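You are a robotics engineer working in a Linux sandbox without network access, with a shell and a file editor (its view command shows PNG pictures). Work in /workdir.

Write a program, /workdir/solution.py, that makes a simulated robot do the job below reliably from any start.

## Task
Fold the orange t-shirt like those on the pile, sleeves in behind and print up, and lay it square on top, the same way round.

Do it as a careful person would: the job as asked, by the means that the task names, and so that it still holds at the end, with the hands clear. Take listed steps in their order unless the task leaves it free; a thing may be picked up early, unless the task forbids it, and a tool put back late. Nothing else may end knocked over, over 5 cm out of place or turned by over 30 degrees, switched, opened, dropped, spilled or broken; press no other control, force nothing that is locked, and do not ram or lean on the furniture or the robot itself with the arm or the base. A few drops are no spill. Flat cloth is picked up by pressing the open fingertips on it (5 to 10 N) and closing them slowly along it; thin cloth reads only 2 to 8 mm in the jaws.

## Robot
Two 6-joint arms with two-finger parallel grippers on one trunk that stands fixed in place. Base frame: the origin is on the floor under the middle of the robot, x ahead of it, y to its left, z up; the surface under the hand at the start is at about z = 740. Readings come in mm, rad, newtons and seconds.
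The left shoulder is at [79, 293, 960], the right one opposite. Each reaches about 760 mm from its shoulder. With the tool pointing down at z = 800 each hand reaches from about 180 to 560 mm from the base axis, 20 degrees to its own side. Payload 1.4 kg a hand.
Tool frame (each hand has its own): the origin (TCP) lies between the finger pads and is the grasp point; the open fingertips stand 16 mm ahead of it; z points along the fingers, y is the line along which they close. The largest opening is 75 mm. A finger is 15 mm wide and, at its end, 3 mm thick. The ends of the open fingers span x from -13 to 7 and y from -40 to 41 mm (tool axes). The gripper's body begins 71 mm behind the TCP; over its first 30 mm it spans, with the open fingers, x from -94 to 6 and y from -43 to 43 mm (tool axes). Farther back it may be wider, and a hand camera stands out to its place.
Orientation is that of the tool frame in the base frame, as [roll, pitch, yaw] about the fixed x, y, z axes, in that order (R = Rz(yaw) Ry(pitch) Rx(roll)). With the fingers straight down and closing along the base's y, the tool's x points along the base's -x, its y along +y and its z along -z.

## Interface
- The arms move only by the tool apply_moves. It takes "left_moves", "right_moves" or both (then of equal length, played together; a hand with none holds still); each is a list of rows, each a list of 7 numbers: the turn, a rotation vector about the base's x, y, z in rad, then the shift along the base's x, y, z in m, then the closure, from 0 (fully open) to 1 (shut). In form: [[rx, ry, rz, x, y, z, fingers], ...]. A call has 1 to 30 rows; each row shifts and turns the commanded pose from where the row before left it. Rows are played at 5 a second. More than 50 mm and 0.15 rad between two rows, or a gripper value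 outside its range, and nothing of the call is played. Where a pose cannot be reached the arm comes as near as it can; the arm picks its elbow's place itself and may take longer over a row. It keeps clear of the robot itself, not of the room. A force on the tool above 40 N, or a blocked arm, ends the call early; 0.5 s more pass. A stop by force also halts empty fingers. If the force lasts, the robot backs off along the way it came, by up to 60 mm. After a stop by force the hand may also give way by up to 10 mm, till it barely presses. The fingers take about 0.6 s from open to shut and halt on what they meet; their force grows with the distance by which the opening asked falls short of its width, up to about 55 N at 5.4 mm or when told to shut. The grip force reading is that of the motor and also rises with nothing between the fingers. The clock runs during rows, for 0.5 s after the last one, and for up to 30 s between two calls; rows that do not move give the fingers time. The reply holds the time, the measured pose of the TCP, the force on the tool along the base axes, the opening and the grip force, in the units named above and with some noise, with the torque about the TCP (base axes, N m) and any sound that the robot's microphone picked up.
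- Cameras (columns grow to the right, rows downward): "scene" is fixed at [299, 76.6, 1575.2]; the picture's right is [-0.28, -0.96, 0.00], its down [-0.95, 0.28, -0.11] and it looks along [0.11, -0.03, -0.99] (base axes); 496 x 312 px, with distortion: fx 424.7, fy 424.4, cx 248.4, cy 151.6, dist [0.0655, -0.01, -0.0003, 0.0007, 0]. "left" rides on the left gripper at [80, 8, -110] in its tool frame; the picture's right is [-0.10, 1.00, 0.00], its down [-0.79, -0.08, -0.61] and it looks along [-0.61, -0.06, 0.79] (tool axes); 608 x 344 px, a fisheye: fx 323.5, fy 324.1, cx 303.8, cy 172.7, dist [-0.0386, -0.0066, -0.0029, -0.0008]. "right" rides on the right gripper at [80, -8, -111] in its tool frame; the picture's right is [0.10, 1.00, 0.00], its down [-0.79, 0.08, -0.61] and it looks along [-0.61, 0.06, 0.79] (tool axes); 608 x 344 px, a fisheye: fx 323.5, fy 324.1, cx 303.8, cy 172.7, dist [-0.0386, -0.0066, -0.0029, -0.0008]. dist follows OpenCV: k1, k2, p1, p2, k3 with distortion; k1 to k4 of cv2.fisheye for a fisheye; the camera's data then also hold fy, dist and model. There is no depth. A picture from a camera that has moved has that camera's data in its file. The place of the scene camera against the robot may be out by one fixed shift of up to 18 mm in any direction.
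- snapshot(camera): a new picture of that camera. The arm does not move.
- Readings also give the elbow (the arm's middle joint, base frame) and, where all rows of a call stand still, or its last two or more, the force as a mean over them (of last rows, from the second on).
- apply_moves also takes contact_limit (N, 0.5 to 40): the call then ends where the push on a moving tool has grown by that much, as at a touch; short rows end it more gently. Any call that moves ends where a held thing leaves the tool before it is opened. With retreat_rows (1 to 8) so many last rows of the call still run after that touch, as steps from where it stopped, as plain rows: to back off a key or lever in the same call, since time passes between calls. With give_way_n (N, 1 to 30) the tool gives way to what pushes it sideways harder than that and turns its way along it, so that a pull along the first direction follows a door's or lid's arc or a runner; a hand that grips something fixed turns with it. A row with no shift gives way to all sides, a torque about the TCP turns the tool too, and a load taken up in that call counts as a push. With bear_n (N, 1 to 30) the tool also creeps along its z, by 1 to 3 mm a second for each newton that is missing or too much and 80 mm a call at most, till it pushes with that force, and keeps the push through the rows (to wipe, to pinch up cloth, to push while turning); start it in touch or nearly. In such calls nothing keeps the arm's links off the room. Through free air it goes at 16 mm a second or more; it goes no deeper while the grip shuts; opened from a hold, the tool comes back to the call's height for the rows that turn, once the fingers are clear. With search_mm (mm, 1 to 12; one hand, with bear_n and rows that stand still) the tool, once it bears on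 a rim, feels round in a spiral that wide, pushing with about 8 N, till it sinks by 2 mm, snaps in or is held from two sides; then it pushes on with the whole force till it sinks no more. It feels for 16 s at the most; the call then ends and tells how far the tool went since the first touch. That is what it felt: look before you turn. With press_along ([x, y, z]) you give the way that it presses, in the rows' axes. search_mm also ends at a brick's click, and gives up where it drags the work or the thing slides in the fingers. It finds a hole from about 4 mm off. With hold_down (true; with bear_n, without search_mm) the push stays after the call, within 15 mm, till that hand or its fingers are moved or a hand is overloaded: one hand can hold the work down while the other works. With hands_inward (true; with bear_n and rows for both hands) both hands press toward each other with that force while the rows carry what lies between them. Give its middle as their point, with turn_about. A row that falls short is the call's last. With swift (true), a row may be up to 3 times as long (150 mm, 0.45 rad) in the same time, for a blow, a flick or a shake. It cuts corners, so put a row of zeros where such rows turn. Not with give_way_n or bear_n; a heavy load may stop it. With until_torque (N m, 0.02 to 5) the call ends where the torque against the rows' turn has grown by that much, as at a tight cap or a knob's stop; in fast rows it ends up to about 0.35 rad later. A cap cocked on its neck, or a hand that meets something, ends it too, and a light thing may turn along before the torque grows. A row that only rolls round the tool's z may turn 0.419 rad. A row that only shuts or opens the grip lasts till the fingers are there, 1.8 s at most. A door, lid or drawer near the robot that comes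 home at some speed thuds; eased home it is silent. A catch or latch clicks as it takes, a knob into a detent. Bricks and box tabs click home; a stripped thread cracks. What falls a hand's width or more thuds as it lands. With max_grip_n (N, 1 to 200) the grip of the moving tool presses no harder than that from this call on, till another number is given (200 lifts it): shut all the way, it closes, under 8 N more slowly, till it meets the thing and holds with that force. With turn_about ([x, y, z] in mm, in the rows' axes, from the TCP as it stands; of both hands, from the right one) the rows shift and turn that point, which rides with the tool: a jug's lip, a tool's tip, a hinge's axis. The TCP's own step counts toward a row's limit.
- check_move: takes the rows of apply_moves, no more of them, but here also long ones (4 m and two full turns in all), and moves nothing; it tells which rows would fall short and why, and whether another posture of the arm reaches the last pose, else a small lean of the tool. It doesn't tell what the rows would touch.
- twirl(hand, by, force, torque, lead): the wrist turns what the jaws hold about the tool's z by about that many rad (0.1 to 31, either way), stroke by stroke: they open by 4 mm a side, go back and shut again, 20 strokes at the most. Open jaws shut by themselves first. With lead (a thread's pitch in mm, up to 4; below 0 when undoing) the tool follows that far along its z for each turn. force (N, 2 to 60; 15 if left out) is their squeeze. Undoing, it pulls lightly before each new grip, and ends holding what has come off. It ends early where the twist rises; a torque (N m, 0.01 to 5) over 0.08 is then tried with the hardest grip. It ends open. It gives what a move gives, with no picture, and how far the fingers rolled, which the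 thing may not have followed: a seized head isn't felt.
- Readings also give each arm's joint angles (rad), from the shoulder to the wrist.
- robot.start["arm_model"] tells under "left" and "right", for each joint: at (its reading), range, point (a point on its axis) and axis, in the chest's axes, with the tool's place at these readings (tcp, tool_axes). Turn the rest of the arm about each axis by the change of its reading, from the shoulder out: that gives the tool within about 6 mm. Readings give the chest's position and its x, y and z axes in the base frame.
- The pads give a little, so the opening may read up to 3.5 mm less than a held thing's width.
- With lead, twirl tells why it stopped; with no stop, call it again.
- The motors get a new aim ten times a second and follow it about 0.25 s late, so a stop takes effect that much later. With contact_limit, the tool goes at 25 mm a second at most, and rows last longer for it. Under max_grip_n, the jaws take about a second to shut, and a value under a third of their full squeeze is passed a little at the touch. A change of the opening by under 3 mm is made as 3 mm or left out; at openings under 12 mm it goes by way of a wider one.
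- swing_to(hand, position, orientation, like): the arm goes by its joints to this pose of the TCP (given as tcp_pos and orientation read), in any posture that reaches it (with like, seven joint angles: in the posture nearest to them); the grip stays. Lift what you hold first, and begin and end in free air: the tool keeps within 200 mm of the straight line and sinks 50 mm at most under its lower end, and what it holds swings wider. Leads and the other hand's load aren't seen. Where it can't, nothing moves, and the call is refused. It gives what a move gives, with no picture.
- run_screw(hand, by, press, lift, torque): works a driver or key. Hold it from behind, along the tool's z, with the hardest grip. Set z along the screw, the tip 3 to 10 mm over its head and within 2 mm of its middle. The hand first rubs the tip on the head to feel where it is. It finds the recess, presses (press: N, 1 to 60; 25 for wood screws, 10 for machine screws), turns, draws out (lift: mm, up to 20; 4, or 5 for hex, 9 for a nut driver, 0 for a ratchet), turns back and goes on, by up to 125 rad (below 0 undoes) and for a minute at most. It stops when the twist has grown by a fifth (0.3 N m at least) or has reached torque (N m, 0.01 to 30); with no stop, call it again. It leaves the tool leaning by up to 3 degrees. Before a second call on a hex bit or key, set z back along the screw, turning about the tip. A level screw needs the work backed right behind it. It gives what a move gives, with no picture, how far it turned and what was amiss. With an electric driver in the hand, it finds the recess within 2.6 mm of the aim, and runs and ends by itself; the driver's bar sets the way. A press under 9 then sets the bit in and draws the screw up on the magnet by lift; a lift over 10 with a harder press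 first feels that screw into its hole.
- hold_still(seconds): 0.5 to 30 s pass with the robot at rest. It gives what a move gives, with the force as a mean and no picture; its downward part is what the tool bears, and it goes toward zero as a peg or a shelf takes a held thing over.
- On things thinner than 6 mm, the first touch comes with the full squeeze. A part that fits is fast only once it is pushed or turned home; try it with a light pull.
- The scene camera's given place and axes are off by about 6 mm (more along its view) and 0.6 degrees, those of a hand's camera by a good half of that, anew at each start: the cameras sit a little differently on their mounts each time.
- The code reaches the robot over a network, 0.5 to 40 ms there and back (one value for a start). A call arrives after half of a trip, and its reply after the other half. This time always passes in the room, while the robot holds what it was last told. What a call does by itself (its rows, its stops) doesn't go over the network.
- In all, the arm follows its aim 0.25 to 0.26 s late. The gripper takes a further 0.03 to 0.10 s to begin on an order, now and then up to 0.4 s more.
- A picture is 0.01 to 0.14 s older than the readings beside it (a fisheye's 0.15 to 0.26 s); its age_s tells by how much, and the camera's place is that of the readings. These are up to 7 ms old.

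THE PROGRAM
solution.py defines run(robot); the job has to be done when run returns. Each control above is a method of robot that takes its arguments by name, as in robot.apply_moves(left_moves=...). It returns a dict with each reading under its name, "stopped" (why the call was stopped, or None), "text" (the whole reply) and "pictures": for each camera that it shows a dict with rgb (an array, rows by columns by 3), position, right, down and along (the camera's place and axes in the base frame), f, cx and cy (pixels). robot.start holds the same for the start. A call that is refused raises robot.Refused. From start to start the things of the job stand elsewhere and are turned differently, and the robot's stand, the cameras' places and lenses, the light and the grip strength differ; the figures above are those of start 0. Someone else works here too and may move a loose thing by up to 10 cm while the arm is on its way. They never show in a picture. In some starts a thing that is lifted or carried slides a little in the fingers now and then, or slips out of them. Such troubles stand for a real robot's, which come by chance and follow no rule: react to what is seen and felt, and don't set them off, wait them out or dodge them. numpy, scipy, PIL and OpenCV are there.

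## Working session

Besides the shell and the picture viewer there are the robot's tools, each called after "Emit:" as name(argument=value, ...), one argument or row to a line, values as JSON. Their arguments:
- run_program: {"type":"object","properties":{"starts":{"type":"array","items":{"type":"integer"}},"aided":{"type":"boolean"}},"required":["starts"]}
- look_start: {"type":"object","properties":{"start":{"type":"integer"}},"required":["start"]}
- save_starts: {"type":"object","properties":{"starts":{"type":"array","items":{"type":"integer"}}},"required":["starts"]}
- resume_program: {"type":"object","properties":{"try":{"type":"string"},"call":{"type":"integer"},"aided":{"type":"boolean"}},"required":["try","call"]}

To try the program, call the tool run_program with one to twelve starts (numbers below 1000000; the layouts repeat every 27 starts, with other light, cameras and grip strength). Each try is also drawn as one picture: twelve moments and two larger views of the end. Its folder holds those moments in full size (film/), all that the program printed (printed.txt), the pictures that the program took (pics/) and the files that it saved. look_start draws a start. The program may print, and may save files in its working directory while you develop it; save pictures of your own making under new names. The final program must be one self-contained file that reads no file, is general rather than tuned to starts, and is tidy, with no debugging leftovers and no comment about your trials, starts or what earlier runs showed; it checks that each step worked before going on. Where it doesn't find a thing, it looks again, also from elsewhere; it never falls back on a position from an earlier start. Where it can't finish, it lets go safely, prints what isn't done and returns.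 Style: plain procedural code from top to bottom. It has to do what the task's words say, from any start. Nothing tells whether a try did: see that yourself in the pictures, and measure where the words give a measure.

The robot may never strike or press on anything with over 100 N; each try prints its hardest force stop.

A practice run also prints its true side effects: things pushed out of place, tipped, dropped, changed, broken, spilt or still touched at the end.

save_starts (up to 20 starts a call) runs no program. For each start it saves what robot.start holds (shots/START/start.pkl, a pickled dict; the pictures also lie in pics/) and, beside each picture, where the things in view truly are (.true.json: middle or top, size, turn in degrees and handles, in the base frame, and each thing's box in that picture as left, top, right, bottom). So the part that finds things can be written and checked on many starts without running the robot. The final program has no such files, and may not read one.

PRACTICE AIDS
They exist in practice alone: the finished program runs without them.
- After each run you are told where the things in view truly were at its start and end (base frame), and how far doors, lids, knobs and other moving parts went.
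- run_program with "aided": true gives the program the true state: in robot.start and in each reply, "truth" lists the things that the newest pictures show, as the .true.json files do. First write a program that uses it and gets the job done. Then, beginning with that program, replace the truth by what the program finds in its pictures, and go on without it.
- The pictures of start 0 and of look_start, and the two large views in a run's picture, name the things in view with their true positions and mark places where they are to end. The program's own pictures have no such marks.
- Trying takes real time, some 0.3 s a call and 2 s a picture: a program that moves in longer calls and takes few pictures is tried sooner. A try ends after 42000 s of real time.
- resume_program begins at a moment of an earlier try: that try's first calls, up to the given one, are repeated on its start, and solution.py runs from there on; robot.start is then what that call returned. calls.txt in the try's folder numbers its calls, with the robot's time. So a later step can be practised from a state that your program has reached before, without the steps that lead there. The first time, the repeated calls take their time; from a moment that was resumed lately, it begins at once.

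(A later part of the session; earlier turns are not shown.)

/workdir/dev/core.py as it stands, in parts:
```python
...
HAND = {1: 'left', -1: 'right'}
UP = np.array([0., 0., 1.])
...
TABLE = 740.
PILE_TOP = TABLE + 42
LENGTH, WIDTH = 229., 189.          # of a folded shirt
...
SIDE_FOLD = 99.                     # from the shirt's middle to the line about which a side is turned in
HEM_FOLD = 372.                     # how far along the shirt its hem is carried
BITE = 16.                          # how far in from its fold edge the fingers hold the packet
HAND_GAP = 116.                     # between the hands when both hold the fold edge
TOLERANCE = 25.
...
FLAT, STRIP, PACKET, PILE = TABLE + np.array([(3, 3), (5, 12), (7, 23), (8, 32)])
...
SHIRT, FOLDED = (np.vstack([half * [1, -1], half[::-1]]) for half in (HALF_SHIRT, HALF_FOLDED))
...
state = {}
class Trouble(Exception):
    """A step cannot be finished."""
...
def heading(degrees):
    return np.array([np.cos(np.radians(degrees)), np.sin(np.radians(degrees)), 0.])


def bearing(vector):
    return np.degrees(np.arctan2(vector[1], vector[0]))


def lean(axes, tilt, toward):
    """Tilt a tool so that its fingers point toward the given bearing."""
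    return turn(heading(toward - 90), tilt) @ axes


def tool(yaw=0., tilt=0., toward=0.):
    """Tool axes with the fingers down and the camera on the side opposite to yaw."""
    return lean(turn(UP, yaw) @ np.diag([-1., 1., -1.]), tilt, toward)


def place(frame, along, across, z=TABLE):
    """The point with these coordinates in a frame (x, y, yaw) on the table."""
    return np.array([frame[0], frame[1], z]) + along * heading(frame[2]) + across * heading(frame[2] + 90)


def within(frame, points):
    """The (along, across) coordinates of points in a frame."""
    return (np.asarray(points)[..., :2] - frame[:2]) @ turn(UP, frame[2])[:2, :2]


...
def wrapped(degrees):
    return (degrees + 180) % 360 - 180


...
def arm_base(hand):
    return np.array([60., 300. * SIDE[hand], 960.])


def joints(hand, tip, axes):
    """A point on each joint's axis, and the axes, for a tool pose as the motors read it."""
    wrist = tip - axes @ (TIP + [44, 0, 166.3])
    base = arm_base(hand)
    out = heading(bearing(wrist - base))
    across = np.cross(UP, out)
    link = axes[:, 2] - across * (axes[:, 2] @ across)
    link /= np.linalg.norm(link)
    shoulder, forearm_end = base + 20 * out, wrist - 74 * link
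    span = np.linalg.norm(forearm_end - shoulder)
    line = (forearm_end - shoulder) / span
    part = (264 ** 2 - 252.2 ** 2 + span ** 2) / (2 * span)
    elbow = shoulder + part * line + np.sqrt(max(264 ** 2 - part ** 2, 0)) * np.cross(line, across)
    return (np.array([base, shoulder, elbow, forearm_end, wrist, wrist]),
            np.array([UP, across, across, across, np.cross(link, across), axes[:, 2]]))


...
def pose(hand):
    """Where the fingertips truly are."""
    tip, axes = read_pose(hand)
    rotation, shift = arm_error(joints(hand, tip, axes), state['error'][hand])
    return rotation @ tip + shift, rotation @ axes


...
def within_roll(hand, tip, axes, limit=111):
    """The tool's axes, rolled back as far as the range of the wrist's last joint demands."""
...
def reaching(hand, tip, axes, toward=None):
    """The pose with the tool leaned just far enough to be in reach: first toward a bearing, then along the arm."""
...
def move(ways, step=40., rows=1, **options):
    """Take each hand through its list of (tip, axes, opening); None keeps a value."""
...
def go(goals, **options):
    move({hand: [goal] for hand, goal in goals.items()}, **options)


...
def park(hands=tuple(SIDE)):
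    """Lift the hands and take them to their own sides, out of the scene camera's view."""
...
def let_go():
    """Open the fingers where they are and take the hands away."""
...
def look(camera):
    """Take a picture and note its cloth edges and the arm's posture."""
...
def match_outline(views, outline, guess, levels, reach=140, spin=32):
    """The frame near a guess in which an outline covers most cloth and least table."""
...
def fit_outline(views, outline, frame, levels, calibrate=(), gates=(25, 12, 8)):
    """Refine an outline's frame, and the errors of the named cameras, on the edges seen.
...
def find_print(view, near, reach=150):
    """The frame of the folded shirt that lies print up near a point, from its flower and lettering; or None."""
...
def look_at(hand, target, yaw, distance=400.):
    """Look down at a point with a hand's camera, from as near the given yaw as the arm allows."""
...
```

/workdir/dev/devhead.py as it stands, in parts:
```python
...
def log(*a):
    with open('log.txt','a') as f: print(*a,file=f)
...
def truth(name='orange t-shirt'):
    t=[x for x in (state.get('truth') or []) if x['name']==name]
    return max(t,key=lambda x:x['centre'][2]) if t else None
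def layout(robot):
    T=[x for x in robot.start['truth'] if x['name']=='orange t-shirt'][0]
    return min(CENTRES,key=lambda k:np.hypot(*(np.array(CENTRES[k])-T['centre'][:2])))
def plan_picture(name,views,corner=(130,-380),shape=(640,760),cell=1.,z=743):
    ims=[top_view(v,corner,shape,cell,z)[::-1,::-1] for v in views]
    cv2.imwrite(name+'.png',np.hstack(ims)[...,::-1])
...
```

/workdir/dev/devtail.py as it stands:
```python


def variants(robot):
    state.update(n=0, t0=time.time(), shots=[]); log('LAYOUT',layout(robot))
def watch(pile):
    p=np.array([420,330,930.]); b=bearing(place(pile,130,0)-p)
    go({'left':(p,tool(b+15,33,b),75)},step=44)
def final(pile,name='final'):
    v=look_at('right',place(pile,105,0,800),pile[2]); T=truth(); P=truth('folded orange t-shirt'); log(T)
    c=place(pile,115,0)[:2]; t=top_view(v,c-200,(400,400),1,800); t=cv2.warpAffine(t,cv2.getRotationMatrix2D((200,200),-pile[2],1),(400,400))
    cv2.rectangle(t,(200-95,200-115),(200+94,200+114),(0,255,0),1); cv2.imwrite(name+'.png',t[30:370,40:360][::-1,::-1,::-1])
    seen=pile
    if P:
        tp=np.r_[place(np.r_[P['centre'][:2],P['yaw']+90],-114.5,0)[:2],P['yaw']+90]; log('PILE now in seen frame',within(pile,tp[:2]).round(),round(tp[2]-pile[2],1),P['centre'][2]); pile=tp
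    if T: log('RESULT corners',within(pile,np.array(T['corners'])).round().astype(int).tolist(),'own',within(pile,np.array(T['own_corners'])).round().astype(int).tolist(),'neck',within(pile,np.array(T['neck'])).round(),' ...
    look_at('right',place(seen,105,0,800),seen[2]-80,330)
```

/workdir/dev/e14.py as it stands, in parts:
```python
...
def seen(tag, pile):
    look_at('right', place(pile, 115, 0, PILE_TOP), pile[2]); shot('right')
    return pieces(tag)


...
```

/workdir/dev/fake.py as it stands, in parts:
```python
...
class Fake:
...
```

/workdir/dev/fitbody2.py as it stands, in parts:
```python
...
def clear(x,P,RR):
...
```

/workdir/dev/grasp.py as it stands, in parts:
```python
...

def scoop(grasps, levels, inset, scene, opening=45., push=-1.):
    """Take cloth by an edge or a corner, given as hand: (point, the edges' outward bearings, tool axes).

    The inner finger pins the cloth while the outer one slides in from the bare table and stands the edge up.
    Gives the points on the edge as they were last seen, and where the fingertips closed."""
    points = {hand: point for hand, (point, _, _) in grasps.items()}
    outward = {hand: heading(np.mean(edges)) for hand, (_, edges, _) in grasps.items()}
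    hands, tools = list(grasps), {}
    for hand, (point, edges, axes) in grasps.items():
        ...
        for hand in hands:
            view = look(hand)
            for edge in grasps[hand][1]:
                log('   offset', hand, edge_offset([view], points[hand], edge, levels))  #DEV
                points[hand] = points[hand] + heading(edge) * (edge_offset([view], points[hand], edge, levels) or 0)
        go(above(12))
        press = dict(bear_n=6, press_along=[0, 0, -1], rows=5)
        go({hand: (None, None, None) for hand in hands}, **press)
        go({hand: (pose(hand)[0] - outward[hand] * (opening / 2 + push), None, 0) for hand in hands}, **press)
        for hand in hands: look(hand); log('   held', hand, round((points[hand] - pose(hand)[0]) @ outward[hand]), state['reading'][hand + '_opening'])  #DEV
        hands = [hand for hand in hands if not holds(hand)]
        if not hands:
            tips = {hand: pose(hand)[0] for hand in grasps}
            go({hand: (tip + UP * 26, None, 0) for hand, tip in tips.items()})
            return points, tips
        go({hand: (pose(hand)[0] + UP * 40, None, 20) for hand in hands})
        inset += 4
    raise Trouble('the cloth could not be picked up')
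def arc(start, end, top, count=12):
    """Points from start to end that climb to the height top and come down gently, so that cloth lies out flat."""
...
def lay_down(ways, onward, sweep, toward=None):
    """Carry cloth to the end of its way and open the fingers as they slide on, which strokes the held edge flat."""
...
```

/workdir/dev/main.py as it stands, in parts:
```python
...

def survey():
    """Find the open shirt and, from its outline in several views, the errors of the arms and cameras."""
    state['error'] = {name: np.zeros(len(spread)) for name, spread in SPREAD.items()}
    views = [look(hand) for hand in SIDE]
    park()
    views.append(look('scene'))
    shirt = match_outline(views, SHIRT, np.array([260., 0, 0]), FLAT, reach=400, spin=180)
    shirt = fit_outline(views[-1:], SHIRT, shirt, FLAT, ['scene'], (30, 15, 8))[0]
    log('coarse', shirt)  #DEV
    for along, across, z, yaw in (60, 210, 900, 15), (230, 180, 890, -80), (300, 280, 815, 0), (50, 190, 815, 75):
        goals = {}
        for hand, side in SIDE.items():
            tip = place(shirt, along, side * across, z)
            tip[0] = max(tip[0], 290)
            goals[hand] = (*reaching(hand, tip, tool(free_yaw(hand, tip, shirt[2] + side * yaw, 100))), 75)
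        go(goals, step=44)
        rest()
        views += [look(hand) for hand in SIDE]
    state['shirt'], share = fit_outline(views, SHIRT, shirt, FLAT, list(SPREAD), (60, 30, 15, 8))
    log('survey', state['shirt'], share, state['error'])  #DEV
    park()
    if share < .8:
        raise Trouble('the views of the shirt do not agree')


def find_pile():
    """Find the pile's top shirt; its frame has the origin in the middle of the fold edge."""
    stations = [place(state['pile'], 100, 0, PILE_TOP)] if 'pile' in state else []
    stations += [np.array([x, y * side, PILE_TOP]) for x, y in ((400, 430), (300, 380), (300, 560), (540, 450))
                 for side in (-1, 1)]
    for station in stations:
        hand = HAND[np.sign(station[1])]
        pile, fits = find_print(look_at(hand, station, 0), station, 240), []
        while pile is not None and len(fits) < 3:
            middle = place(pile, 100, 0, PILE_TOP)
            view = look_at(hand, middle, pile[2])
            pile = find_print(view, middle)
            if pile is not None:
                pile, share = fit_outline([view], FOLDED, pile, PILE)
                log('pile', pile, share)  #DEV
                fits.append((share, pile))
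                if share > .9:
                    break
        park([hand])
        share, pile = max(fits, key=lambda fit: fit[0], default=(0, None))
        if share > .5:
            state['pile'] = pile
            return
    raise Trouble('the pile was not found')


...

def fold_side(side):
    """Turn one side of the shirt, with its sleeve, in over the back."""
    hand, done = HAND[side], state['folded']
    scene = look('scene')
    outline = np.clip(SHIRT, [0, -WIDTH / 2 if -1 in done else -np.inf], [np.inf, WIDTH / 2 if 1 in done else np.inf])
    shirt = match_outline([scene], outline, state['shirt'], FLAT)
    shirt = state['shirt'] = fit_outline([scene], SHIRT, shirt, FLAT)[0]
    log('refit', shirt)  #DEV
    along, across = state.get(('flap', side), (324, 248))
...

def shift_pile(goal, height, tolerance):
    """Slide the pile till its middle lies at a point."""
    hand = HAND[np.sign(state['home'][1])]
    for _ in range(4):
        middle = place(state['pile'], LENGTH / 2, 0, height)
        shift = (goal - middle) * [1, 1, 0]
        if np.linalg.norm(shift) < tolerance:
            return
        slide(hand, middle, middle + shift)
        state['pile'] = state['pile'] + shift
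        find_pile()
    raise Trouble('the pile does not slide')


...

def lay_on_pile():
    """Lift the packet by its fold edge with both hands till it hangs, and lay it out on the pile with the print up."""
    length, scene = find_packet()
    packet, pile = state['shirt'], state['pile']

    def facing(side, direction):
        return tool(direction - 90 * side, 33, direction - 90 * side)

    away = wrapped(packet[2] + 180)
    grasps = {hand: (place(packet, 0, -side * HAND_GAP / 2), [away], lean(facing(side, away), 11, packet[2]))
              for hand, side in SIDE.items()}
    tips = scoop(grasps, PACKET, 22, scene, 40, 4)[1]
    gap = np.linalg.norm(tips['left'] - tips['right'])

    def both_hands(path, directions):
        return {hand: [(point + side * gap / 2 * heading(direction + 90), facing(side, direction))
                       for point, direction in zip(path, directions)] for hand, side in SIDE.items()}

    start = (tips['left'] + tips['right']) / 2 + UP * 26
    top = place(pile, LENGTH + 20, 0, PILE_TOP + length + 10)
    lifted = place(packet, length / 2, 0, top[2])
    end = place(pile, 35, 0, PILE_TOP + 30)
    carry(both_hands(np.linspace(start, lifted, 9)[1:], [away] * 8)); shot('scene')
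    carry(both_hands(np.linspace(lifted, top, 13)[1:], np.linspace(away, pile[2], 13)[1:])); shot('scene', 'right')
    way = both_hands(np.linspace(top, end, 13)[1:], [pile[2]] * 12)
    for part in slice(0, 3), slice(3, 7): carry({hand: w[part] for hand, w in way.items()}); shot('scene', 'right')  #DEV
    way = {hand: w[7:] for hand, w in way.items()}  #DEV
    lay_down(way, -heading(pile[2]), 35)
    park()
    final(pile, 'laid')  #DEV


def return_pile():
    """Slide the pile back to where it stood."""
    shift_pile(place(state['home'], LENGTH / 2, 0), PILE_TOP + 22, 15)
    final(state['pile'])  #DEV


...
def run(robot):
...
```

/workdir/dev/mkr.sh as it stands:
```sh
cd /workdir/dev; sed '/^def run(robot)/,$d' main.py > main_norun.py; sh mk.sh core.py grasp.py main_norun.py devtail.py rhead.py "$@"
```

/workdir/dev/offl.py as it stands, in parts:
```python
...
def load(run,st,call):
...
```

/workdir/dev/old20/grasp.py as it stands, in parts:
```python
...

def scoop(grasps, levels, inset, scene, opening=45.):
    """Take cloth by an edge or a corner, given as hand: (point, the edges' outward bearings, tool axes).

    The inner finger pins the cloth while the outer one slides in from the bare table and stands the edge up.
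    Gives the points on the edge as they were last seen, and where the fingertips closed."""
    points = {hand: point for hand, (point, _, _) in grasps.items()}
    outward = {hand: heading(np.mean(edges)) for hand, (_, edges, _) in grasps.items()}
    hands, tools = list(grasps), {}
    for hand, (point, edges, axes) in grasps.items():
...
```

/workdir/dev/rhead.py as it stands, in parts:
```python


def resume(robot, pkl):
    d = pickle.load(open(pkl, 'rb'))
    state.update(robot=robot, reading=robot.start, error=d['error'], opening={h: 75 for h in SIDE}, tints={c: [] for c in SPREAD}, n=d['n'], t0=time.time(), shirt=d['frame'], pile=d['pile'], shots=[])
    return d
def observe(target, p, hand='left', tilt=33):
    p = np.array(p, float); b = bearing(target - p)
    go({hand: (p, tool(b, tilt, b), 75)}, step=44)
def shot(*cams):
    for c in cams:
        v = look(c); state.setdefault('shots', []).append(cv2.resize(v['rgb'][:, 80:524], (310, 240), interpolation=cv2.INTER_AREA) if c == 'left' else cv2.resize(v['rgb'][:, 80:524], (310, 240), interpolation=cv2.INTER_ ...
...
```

View /workdir/tmp/m.png

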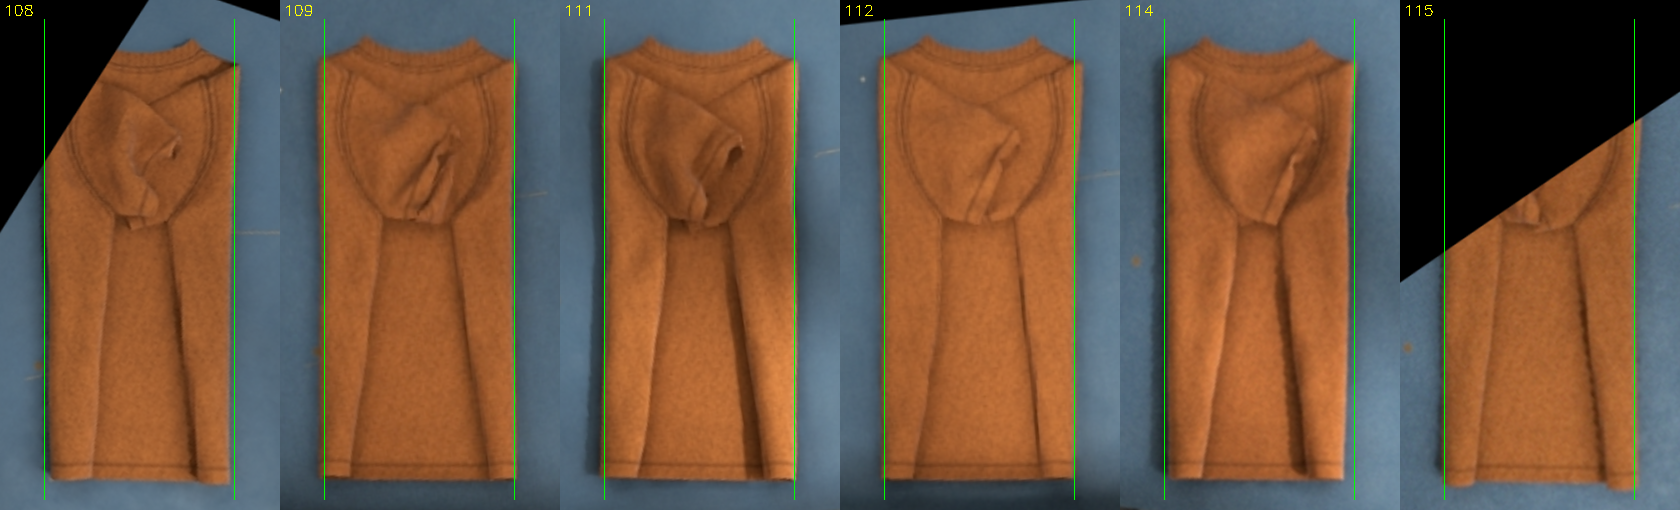

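```bash
cd /workdir/dev; python3 - <<'E'
g=open('grasp.py').read()
g=g.replace("def scoop(grasps, levels, inset, scene, opening=45., push=-1.):","def scoop(grasps, levels, inset, scene, opening=45.):")
g=g.replace("""        go({hand: (pose(hand)[0] - outward[hand] * (opening / 2 + push), None, 0) for hand in hands}, **press)
""","""        go({hand: (pose(hand)[0] - outward[hand] * (opening / 2 + 5) - CREEP * along_arm(hand, points[hand]), None, 0)
            for hand in hands}, **press)
""")
g+='''

def shove(hand, frames, side):
    """Push the pile by one of its sides through a list of frames, with both open fingertips low on its bottom shirt.

    Goes as far as the wrist can follow, and gives the frame reached."""
    travel = np.linalg.norm(np.diff(frames[:, :2], axis=0), axis=1).sum()
    bend = np.radians(frames[-1, 2] - frames[0, 2]) / max(travel, 150)
    along = LENGTH / 2 - 5 - side * np.clip(9000 * bend, -25, 25)
    ways = []
    for face, tilt in (180, 6), (0, 40):
        way = []
        for frame in frames:
            toward = frame[2] - 90 * side
            tip, axes = place(frame, along, side * (WIDTH / 2 + 7), TABLE + 10), tool(toward + face, tilt, toward)
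            if not np.allclose(within_roll(hand, tip, axes), axes):
                break
            way.append((*reaching(hand, tip, axes), 75))
        ways.append(way)
    way = max(ways, key=len)
    if len(way) < 2:
        raise Trouble('the side of the pile is out of reach')
    first, last = (side * heading(frame[2] + 90) for frame in (frames[0], frames[len(way) - 1]))
    for height in 120, 30, 0:
        go({hand: (*reaching(hand, way[0][0] + 32 * first + UP * height, way[0][1]), 75)}, step=44)
    for part in np.array_split(np.arange(len(way)), 1 + len(way) // 4):
        move({hand: [way[k] for k in part]}, step=15)
    go({hand: way[-1]})
    shot('left', hand)  #DEV
    for height in 0, 120:
        go({hand: (*reaching(hand, way[-1][0] + 28 * last + UP * height, way[-1][1]), 75)})
    return frames[len(way) - 1]
'''
open('grasp.py','w').write(g)

c=open('core.py').read()
c=c.replace('''def joints(hand, tip, axes):''','''def along_arm(hand, point):
    return heading(bearing(point - arm_base(hand)))


def joints(hand, tip, axes):''')
c=c.replace("HEM_FOLD = 372. ","HEM_FOLD = 396. ")
c=c.replace("BITE = 16.                          # how far in from its fold edge the fingers hold the packet\n","CREEP = 11.                         # how far pressed fingertips slip away from their arm's base as they close\n")
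open('core.py','w').write(c)

s=open('main.py').read()
a=s.index('def fold_side(side)'); b=s.index("    park([hand])\n    scene = look('scene')\n    plan_picture('step")
s=s[:a]+'''def find_shirt():
    """Look for the shirt near its last place, whichever of its sides are folded in. Gives the scene camera's view."""
    scene, done = look('scene'), state['folded']
    outline = np.clip(SHIRT, [0, -WIDTH / 2 if -1 in done else -np.inf], [np.inf, WIDTH / 2 if 1 in done else np.inf])
    state['shirt'] = fit_outline([scene], SHIRT, match_outline([scene], outline, state['shirt'], FLAT), FLAT)[0]
    log('refit', state['shirt'])  #DEV
    return scene


def turn_in(side, along, across, line, scene, rise=65, onward=0):
    """Take the shirt's side edge at a place and lay it over the back, folding about a line along the shirt."""
    hand, shirt = HAND[side], state['shirt']
    point, inward = place(shirt, along, side * across), shirt[2] - 90 * side
    upright = tool(shirt[2], np.interp(point[0], [220, 300], [24, 0]), shirt[2] + 180)
    start = scoop({hand: (point, [inward + 180], lean(upright, 5, inward))}, FLAT, 20, scene)[1][hand]
    along, across = within(shirt, start)
    end = place(shirt, along + onward, 2 * side * line - across, start[2] + 24 + 5 * len(state['folded']))
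    way = [(tip, upright) for tip in arc(start + UP * 24, end, start[2] + rise)]
    lay_down({hand: way}, heading(inward), 45, shirt[2])
    park([hand])


def fold_side(side):
    """Turn one side of the shirt in over the back: first its corner of the hem, then its sleeve."""
    if ('flap', side) not in state:
        turn_in(side, 25, 167, HEM_SIDE, find_shirt(), 55, ONWARD)
        state['flap', side] = 324, 248
        scene = look('scene')
        plan_picture('corner%d' % (len(state['folded']) + 1), [scene]); log(truth())  #DEV
    else:
        scene = find_shirt()
    shirt, done = state['shirt'], state['folded']
    try:
        turn_in(side, *state['flap', side], SIDE_FOLD, scene)
    except Trouble as trouble:
        print('While folding a side:', trouble)
        let_go()
'''+s[b+len("    park([hand])\n"):]
a=s.index('def shift_pile'); b=s.index('def lay_on_pile')
s=s[:a]+'''def push_pile(goal, tolerance):
    """Push the pile sideways along a gentle curve till its middle and yaw are those of the goal."""
    hand = HAND[np.sign(state['home'][1])]
    for _ in range(4):
        pile = state['pile']
        (along, across), yaw = within(goal, place(pile, LENGTH / 2, 0)), wrapped(pile[2] - goal[2])
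        log('PILE error', round(along), round(across), round(yaw, 1))  #DEV
        if abs(across) < tolerance:
            return
        slope = -np.tan(np.radians(np.clip(yaw, -50, 50))) * across
        beyond = along - slope / 2 - np.clip(along - slope / 2, -across ** 2 / 2000, across ** 2 / 2000)
        curve = BPoly(np.array([along, along - slope / 3, beyond, beyond])[:, None], [0, 1])
        frames = []
        for share in np.linspace(0, 1, 3 + int(abs(across) / 25)):
            yaw = goal[2] + np.degrees(np.arctan(curve(share, 1) / across))
            middle = place(goal, curve(share), (1 - share) * across)
            frames.append(np.r_[(middle - LENGTH / 2 * heading(yaw))[:2], yaw])
        state['pile'] = shove(hand, np.array(frames), np.sign(across))
        find_pile()
    raise Trouble('the pile does not slide as it should')


def fetch_pile():
    """Push the pile in along an arc till it lies beside the packet, where both hands reach over it."""
    if 'home' not in state:
        find_pile()
        state['home'] = np.r_[place(state['pile'], LENGTH / 2, 0)[:2], state['pile'][2]]
    home, side, goals = state['home'], np.sign(state['home'][1]), []
    for yaw in -side * np.arange(-15, 36, 2):
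        y = side * (LENGTH / 2 * abs(heading(yaw)[1]) + WIDTH / 2 * heading(yaw)[0] + 15)
        x = home[0] - (y - home[1]) * np.tan(np.radians(yaw + home[2]) / 2)
        sharpness = np.radians(abs(yaw - home[2])) / max(abs(y - home[1]), 50)
        goals.append((abs(x - 400) + 2e4 * sharpness + .7 * side * yaw, x, y, yaw))
    log('fetch', home, np.array(min(goals)))  #DEV
    push_pile(np.array(min(goals)[1:]), 25)


'''+s[b:]
s=s.replace("scoop(grasps, PACKET, 22, scene, 40, 4)[1]\n    gap = np.linalg.norm(tips['left'] - tips['right'])","scoop(grasps, PACKET, 22, scene, 40)[1]\n    gap = max(HAND_GAP, np.linalg.norm(tips['left'] - tips['right'])) + 4")
s=s.replace("""    shift_pile(place(state['home'], LENGTH / 2, 0), PILE_TOP + 22, 15)
""","""    state['laid'] = True
    push_pile(state['home'], 12)
""").replace("Slide the pile back to","Push the pile back to")
s=s.replace("""        pile, fits = find_print(look_at(hand, station, 0), station, 240), []
""","""        pile, fits = find_print(look_at(hand, station, 0), station + UP * extra, 240), []
""").replace("middle = place(pile, 100, 0, PILE_TOP)\n            view","middle = place(pile, 100, 0, PILE_TOP + extra)\n            view").replace("fit_outline([view], FOLDED, pile, PILE)","fit_outline([view], FOLDED, pile, PILE + [0, extra])").replace("    for station in stations:\n","    extra = 20 * state.get('laid', 0)\n    for station in stations:\n").replace("if share > .9:","if share > .9 or extra:").replace("if share > .5:","if share > .5 - extra / 60:")
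s=s.replace("shot('scene', 'right')","shot('right')").replace("[away] * 8)); shot('scene')","[away] * 8)); shot('left', 'right')")
s=s.replace("def survey():","HEM_SIDE, ONWARD = 92, 10\n\n\ndef survey():")
open('main.py','w').write(s)
t=open('devtail.py').read()
t=t.replace("    state.update(n=0, t0=time.time(), shots=[]); log('LAYOUT',layout(robot))\n","""    global HEM_SIDE, ONWARD
    st=layout(robot); HEM_SIDE,ONWARD={0:(92,10),4:(92,10),9:(92,10),1:(92,30),7:(92,30),13:(92,30),3:(84,10),6:(84,10),11:(84,10),8:(84,30),10:(84,30),12:(84,30)}[st]
    state.update(n=0, t0=time.time(), shots=[]); log('LAYOUT',st,HEM_SIDE,ONWARD)
""")
open('devtail.py','w').write(t)
E
cat > dry.py <<'E'
from fake import *
open('log.txt','w')
for st in map(int,sys.argv[1:]):
    R=Fake(st); R.Refused=KeyError; d=pickle.load(open(f'/workdir/runs/009_start{st}/survey.pkl','rb')); frame=d['frame']; S.log('=====',st); S.state.clear()
    pile=pickle.load(open(f'/workdir/runs/011_start{st}/half.pkl','rb'))['pile']
    S.layout=lambda r:st; S.match_outline=lambda v,o,g,*a,**k:frame if k.get('spin') else g
    S.fit_outline=lambda v,o,f,*a,**k:(f,1.); S.find_pile=lambda:S.state.setdefault('pile',pile)
    S.find_print=lambda v,near,*a:S.state['pile']; S.final=lambda *a:0; S.shot=lambda *a:0; S.plan_picture=lambda *a,**k:0
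    S.run(R)
E
sh mk.sh core.py grasp.py main.py devtail.py rhead.py; python3 dry.py 0 1 3 4 6 7 8 9 10 11 12 13; grep '=====\|??\|^fetch\|PILE error\|TROUBLE' /workdir/tmp/dry/log.txt | tr '\n' ';' | sed 's/=====/\n/g'
```

```text
The shirt lies folded on the pile.
The shirt lies folded on the pile.
The shirt lies folded on the pile.
The shirt lies folded on the pile.
The shirt lies folded on the pile.
The shirt lies folded on the pile.
The shirt lies folded on the pile.
The shirt lies folded on the pile.
The shirt lies folded on the pile.
The shirt lies folded on the pile.
The shirt lies folded on the pile.
The shirt lies folded on the pile.

 0;fetch [ 450.2 -441.2   -0.5] [  10.8  401.4 -141.6   19. ];PILE error -51 -299 -19.5;PILE error 0 0 0.0;PILE error -51 299 19.5;PILE error 0 0 0.0;
 1;fetch [ 454.4 -393.8    7. ] [   2.1  400.2 -138.8   17. ];PILE error -23 -260 -10.0;PILE error 0 0 0.0;PILE error -23 260 10.0;PILE error 0 0 0.0;
 3;   ?? limit left [342. 105. 871.] q6 118 span 345;   ?? limit left [341. 100. 876.] q6 125 span 345;   ?? limit left [339.  95. 881.] q6 132 span 346;   ?? limit left [337.  90. 886.] q6 139 span 348;   ?? limit left [336.  85. 890.] q6 146 span 349;   ?? limit left [334.  80. 895.] q6 153 span 352;   ?? limit left [333.  75. 900.] q6 160 span 354;   ?? limit left [331.  70. 905.] q6 167 span 358;   ?? limit left [330.  65. 910.] q6 174 span 361;   ?? limit left [328.  60. 915.] q6 179 span 366;   ?? limit left [326.  55. 919.] q6 171 span 371;   ?? limit left [325.  50. 924.] q6 164 span 376;   ?? limit left [323.  45. 929.] q6 157 span 382;   ?? limit left [322.  40. 934.] q6 150 span 389;   ?? limit left [320.  35. 939.] q6 143 span 395;   ?? limit left [319.  30. 944.] q6 136 span 403;   ?? limit left [317.  25. 948.] q6 129 span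 410;   ?? limit left [315.  20. 953.] q6 122 span 418;fetch [ 441.8 -459.6  -12.5] [  28.4  402.6 -151.2   27. ];PILE error -105 -293 -39.5;PILE error 0 0 0.0;PILE error -105 293 39.5;PILE error 0 0 0.0;
 4;   ?? limit left [342. 105. 871.] q6 121 span 344;   ?? limit left [341. 100. 876.] q6 128 span 344;   ?? limit left [339.  95. 881.] q6 134 span 345;   ?? limit left [337.  90. 886.] q6 141 span 347;   ?? limit left [336.  85. 890.] q6 148 span 349;   ?? limit left [334.  80. 895.] q6 155 span 351;   ?? limit left [333.  75. 900.] q6 162 span 354;   ?? limit left [331.  70. 905.] q6 169 span 357;   ?? limit left [330.  65. 910.] q6 176 span 361;   ?? limit left [328.  60. 915.] q6 177 span 366;   ?? limit left [326.  55. 919.] q6 170 span 371;   ?? limit left [325.  50. 924.] q6 163 span 376;   ?? limit left [323.  45. 929.] q6 156 span 382;   ?? limit left [322.  40. 934.] q6 149 span 389;   ?? limit left [320.  35. 939.] q6 142 span 396;   ?? limit left [319.  30. 944.] q6 135 span 403;   ?? limit left [317.  25. 948.] q6 129 span 411;   ?? limit left [315.  20. 953.] q6 122 span 418;fetch [ 329.8 -305.7  -25. ] [  39.5  391.5 -135.9  -15. ];PILE error -16 -180 -10.0;PILE error 0 0 0.0;   ?? limit right [ 371. -234.  867.] q6 120 span 325;   ?? limit right [ 375. -220.  865.] q6 130 span 333;   ?? limit right [ 379. -207.  864.] q6 139 span 341;   ?? limit right [ 383. -193.  862.] q6 148 span 351;   ?? limit right [ 388. -179.  861.] q6 157 span 360;   ?? limit right [ 392. -165.  859.] q6 165 span 370;   ?? limit right [ 396. -151.  858.] q6 174 span 380;   ?? limit right [ 400. -137.  856.] q6 178 span 390;   ?? limit right [ 404. -123.  855.] q6 170 span 400;   ?? limit right [ 408. -109.  853.] q6 162 span 410;   ?? limit right [413. -95. 852.] q6 154 span 419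;   ?? limit right [417. -81. 850.] q6 146 span 428;   ?? limit right [421. -67. 848.] q6 138 span 436;   ?? limit right [425. -53. 847.] q6 129 span 444;   ?? limit right [429. -39. 845.] q6 121 span 451;PILE error -16 180 10.0;PILE error 0 0 0.0;
 6;fetch [ 399.2 -478.5   31.4] [ 108.   349.8 -135.9  -15. ];PILE error 136 -318 46.4;PILE error 0 0 0.0;   ?? limit right [ 310. -228.  867.] q6 122 span 273;   ?? limit right [ 317. -215.  865.] q6 132 span 283;   ?? limit right [ 324. -201.  864.] q6 142 span 294;   ?? limit right [ 331. -187.  862.] q6 151 span 306;   ?? limit right [ 337. -174.  861.] q6 160 span 318;   ?? limit right [ 344. -160.  859.] q6 168 span 330;   ?? limit right [ 351. -146.  858.] q6 177 span 342;   ?? limit right [ 358. -133.  856.] q6 175 span 355;   ?? limit right [ 365. -119.  855.] q6 167 span 367;   ?? limit right [ 372. -105.  853.] q6 159 span 379;   ?? limit right [379. -92. 852.] q6 151 span 390;   ?? limit right [386. -78. 850.] q6 143 span 402;   ?? limit right [393. -64. 848.] q6 135 span 412;   ?? limit right [400. -51. 847.] q6 127 span 422;   ?? limit right [407. -37. 845.] q6 119 span 432;PILE error 136 318 -46.4;PILE error 4 68 -7.3;PILE error 0 0 0.0;
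 7;   ?? limit left [342. 105. 871.] q6 119 span 345;   ?? limit left [341. 100. 876.] q6 126 span 345;   ?? limit left [339.  95. 881.] q6 132 span 346;   ?? limit left [337.  90. 886.] q6 139 span 347;   ?? limit left [336.  85. 890.] q6 146 span 349;   ?? limit left [334.  80. 895.] q6 153 span 351;   ?? limit left [333.  75. 900.] q6 160 span 354;   ?? limit left [331.  70. 905.] q6 167 span 358;   ?? limit left [330.  65. 910.] q6 175 span 361;   ?? limit left [328.  60. 915.] q6 178 span 366;   ?? limit left [326.  55. 919.] q6 171 span 371;   ?? limit left [325.  50. 924.] q6 164 span 376;   ?? limit left [323.  45. 929.] q6 157 span 382;   ?? limit left [322.  40. 934.] q6 150 span 389;   ?? limit left [320.  35. 939.] q6 143 span 396;   ?? limit left [319.  30. 944.] q6 136 span 403;   ?? limit left [317.  25. 948.] q6 129 span 410;   ?? limit left [315.  20. 953.] q6 122 span 418;fetch [ 415.3 -406.2  -10.9] [  25.5  401.  -138.8   17. ];PILE error -64 -260 -27.9;PILE error 0 0 0.0;PILE error -64 260 27.9;PILE error 0 0 0.0;
 8;   ?? limit left [342. 105. 871.] q6 118 span 345;   ?? limit left [341. 100. 876.] q6 125 span 346;   ?? limit left [339.  95. 881.] q6 131 span 346;   ?? limit left [337.  90. 886.] q6 138 span 348;   ?? limit left [336.  85. 890.] q6 145 span 349;   ?? limit left [334.  80. 895.] q6 152 span 352;   ?? limit left [333.  75. 900.] q6 160 span 354;   ?? limit left [331.  70. 905.] q6 167 span 358;   ?? limit left [330.  65. 910.] q6 174 span 361;   ?? limit left [328.  60. 915.] q6 179 span 366;   ?? limit left [326.  55. 919.] q6 172 span 371;   ?? limit left [325.  50. 924.] q6 164 span 376;   ?? limit left [323.  45. 929.] q6 157 span 382;   ?? limit left [322.  40. 934.] q6 150 span 389;   ?? limit left [320.  35. 939.] q6 143 span 395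;   ?? limit left [319.  30. 944.] q6 136 span 403;   ?? limit left [317.  25. 948.] q6 129 span 410;   ?? limit left [315.  20. 953.] q6 122 span 418;fetch [ 343.3 -430.3   18.9] [ 117.3  333.3 -135.9  -15. ];PILE error 86 -282 33.9;PILE error 0 0 0.0;   ?? limit right [ 296. -229.  867.] q6 123 span 262;   ?? limit right [ 304. -215.  865.] q6 133 span 273;   ?? limit right [ 311. -201.  864.] q6 142 span 284;   ?? limit right [ 319. -188.  862.] q6 152 span 296;   ?? limit right [ 326. -174.  861.] q6 160 span 308;   ?? limit right [ 334. -160.  859.] q6 169 span 321;   ?? limit right [ 341. -147.  858.] q6 177 span 334;   ?? limit right [ 349. -133.  856.] q6 175 span 347;   ?? limit right [ 357. -119.  855.] q6 167 span 359;   ?? limit right [ 364. -106.  853.] q6 159 span 372;   ?? limit right [372. -92. 852.] q6 151 span 384;   ?? limit right [379. -78. 850.] q6 143 span 396;   ?? limit right [387. -65. 848.] q6 135 span 407;   ?? limit right [394. -51. 847.] q6 127 span 418;   ?? limit right [402. -37. 845.] q6 118 span 428;PILE error 86 282 -33.9;PILE error 0 0 0.0;
 9;fetch [ 426.3 -420.2   17.4] [  34.4  399.1 -122.7   -7. ];PILE error 63 -292 24.4;PILE error 0 0 0.0;   ?? limit right [ 379. -211.  866.] q6 123 span 343;   ?? limit right [ 383. -198.  864.] q6 132 span 352;   ?? limit right [ 387. -185.  863.] q6 140 span 360;   ?? limit right [ 390. -172.  861.] q6 149 span 369;   ?? limit right [ 394. -159.  860.] q6 157 span 378;   ?? limit right [ 398. -147.  858.] q6 166 span 388;   ?? limit right [ 402. -134.  857.] q6 174 span 397;   ?? limit right [ 406. -121.  855.] q6 178 span 406;   ?? limit right [ 409. -108.  854.] q6 170 span 414;   ?? limit right [413. -95. 852.] q6 162 span 423;   ?? limit right [417. -82. 851.] q6 154 span 431;   ?? limit right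 [421. -69. 849.] q6 146 span 438;   ?? limit right [425. -57. 848.] q6 138 span 445;   ?? limit right [428. -44. 846.] q6 130 span 452;   ?? limit right [432. -31. 845.] q6 121 span 458;PILE error 63 292 -24.4;PILE error 0 0 0.0;
 10;fetch [ 441.5 -451.3   -7.3] [  19.1  399.5 -146.7   23. ];PILE error -80 -297 -30.3;PILE error 0 0 0.0;PILE error -80 297 30.3;PILE error 0 0 0.0;
 11;   ?? limit left [341. 101. 875.] q6 122 span 346;   ?? limit left [339.  96. 879.] q6 129 span 346;   ?? limit left [338.  92. 884.] q6 136 span 347;   ?? limit left [336.  87. 889.] q6 142 span 349;   ?? limit left [335.  82. 893.] q6 149 span 351;   ?? limit left [333.  77. 898.] q6 156 span 353;   ?? limit left [332.  72. 902.] q6 163 span 356;   ?? limit left [330.  67. 907.] q6 170 span 359;   ?? limit left [329.  63. 912.] q6 177 span 363;   ?? limit left [327.  58. 916.] q6 176 span 368;   ?? limit left [326.  53. 921.] q6 169 span 372;   ?? limit left [324.  48. 926.] q6 162 span 378;   ?? limit left [323.  43. 930.] q6 156 span 384;   ?? limit left [321.  39. 935.] q6 149 span 390;   ?? limit left [320.  34. 940.] q6 142 span 397;   ?? limit left [318.  29. 944.] q6 135 span 404;   ?? limit left [317.  24. 949.] q6 129 span 411;   ?? limit left [315.  19. 953.] q6 122 span 419;fetch [ 455.1 -360.3  -14.3] [  78.9  418.2 -158.1   35. ];PILE error -86 -187 -49.3;PILE error 5 0 0.0;PILE error -82 191 49.3;PILE error 11 0 0.0;
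 12;   ?? limit left [341. 101. 875.] q6 122 span 346;   ?? limit left [339.  96. 879.] q6 128 span 347;   ?? limit left [338.  92. 884.] q6 135 span 348;   ?? limit left [336.  87. 889.] q6 142 span 349;   ?? limit left [335.  82. 893.] q6 149 span 351;   ?? limit left [333.  77. 898.] q6 155 span 353;   ?? limit left [332.  72. 902.] q6 162 span 356;   ?? limit left [330.  67. 907.] q6 169 span 359;   ?? limit left [329.  63. 912.] q6 176 span 363;   ?? limit left [327.  58. 916.] q6 177 span 368;   ?? limit left [326.  53. 921.] q6 170 span 372;   ?? limit left [324.  48. 926.] q6 163 span 378;   ?? limit left [323.  43. 930.] q6 156 span 384;   ?? limit left [321.  39. 935.] q6 149 span 390;   ?? limit left [320.  34. 940.] q6 142 span 397;   ?? limit left [318.  29. 944.] q6 135 span 404;   ?? limit left [317.  24. 949.] q6 129 span 411;   ?? limit left [315.  19. 953.] q6 122 span 419;fetch [ 501.8 -378.6   -6.4] [  86.5  445.5 -158.1   35. ];PILE error -80 -213 -41.4;PILE error 0 0 0.0;PILE error -80 213 41.4;PILE error 0 0 0.0;
 13;   ?? limit left [193. -13. 825.] q6 60 span 363;   ?? limit left [193. -13. 790.] q6 60 span 356;   ?? limit left [193. -13. 774.] q6 60 span 354;   ?? limit left [193. -13. 752.] q6 60 span 352;   ?? limit left [193. -13. 752.] q6 60 span 352;   ?? limit left [193. -13. 752.] q6 60 span 352;   ?? limit left [193. -13. 752.] q6 60 span 352;   ?? limit left [193. -13. 752.] q6 60 span 352;   ?? limit left [193. -13. 752.] q6 60 span 352;   ?? limit left [193. -16. 745.] q6 60 span 355;   ?? limit left [194. -19. 745.] q6 61 span 357;   ?? limit left [194. -23. 745.] q6 61 span 360;   ?? limit left [195. -26. 745.] q6 61 span 363;   ?? limit left [195. -29. 745.] q6 62 span 365;   ?? limit left [195. -29. 771.] q6 62 span 367;   ?? limit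 left [200. -38. 779.] q6 63 span 394;   ?? limit left [198. -53. 836.] q6 84 span 351;   ?? limit left [191. -94. 829.] q6 89 span 372;   ?? limit left [191. -94. 794.] q6 89 span 365;   ?? limit left [191. -94. 778.] q6 89 span 363;   ?? limit left [191. -94. 752.] q6 89 span 361;   ?? limit left [191. -94. 752.] q6 89 span 361;   ?? limit left [191. -94. 752.] q6 89 span 361;   ?? limit left [191. -94. 752.] q6 89 span 361;   ?? limit left [191. -94. 752.] q6 89 span 361;   ?? limit left [191. -94. 752.] q6 89 span 361;   ?? limit left [195. -95. 745.] q6 89 span 364;   ?? limit left [199. -96. 745.] q6 88 span 367;fetch [ 377.9 -515.4    8.6] [  33.1  399.1 -135.9  -15. ];PILE error 78 -372 23.6;PILE error 0 0 0.0;   ?? limit right [ 362. -230.  867.] q6 121 span 317;   ?? limit right [ 366. -216.  865.] q6 131 span 325;   ?? limit right [ 371. -203.  864.] q6 140 span 334;   ?? limit right [ 375. -189.  862.] q6 149 span 344;   ?? limit right [ 380. -175.  861.] q6 158 span 354;   ?? limit right [ 385. -161.  859.] q6 166 span 365;   ?? limit right [ 389. -148.  858.] q6 174 span 375;   ?? limit right [ 394. -134.  856.] q6 177 span 385;   ?? limit right [ 398. -120.  855.] q6 169 span 396;   ?? limit right [ 403. -106.  853.] q6 161 span 405;   ?? limit right [407. -93. 851.] q6 153 span 415;   ?? limit right [412. -79. 850.] q6 145 span 424;   ?? limit right [417. -65. 848.] q6 137 span 433;   ?? limit right [421. -52. 847.] q6 129 span 441;   ?? limit right [426. -38. 845.] q6 120 span 449;PILE error 78 372 -23.6;PILE error 0 0 0.0;/workdir/dev/fake.py:18: RuntimeWarning: invalid value encountered in arccos
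  P,A=S.joints(h,tip,ax); q6=np.degrees(np.arccos(-ax[:,0]@A[4])); span=np.linalg.norm(P[3]-P[1])
```

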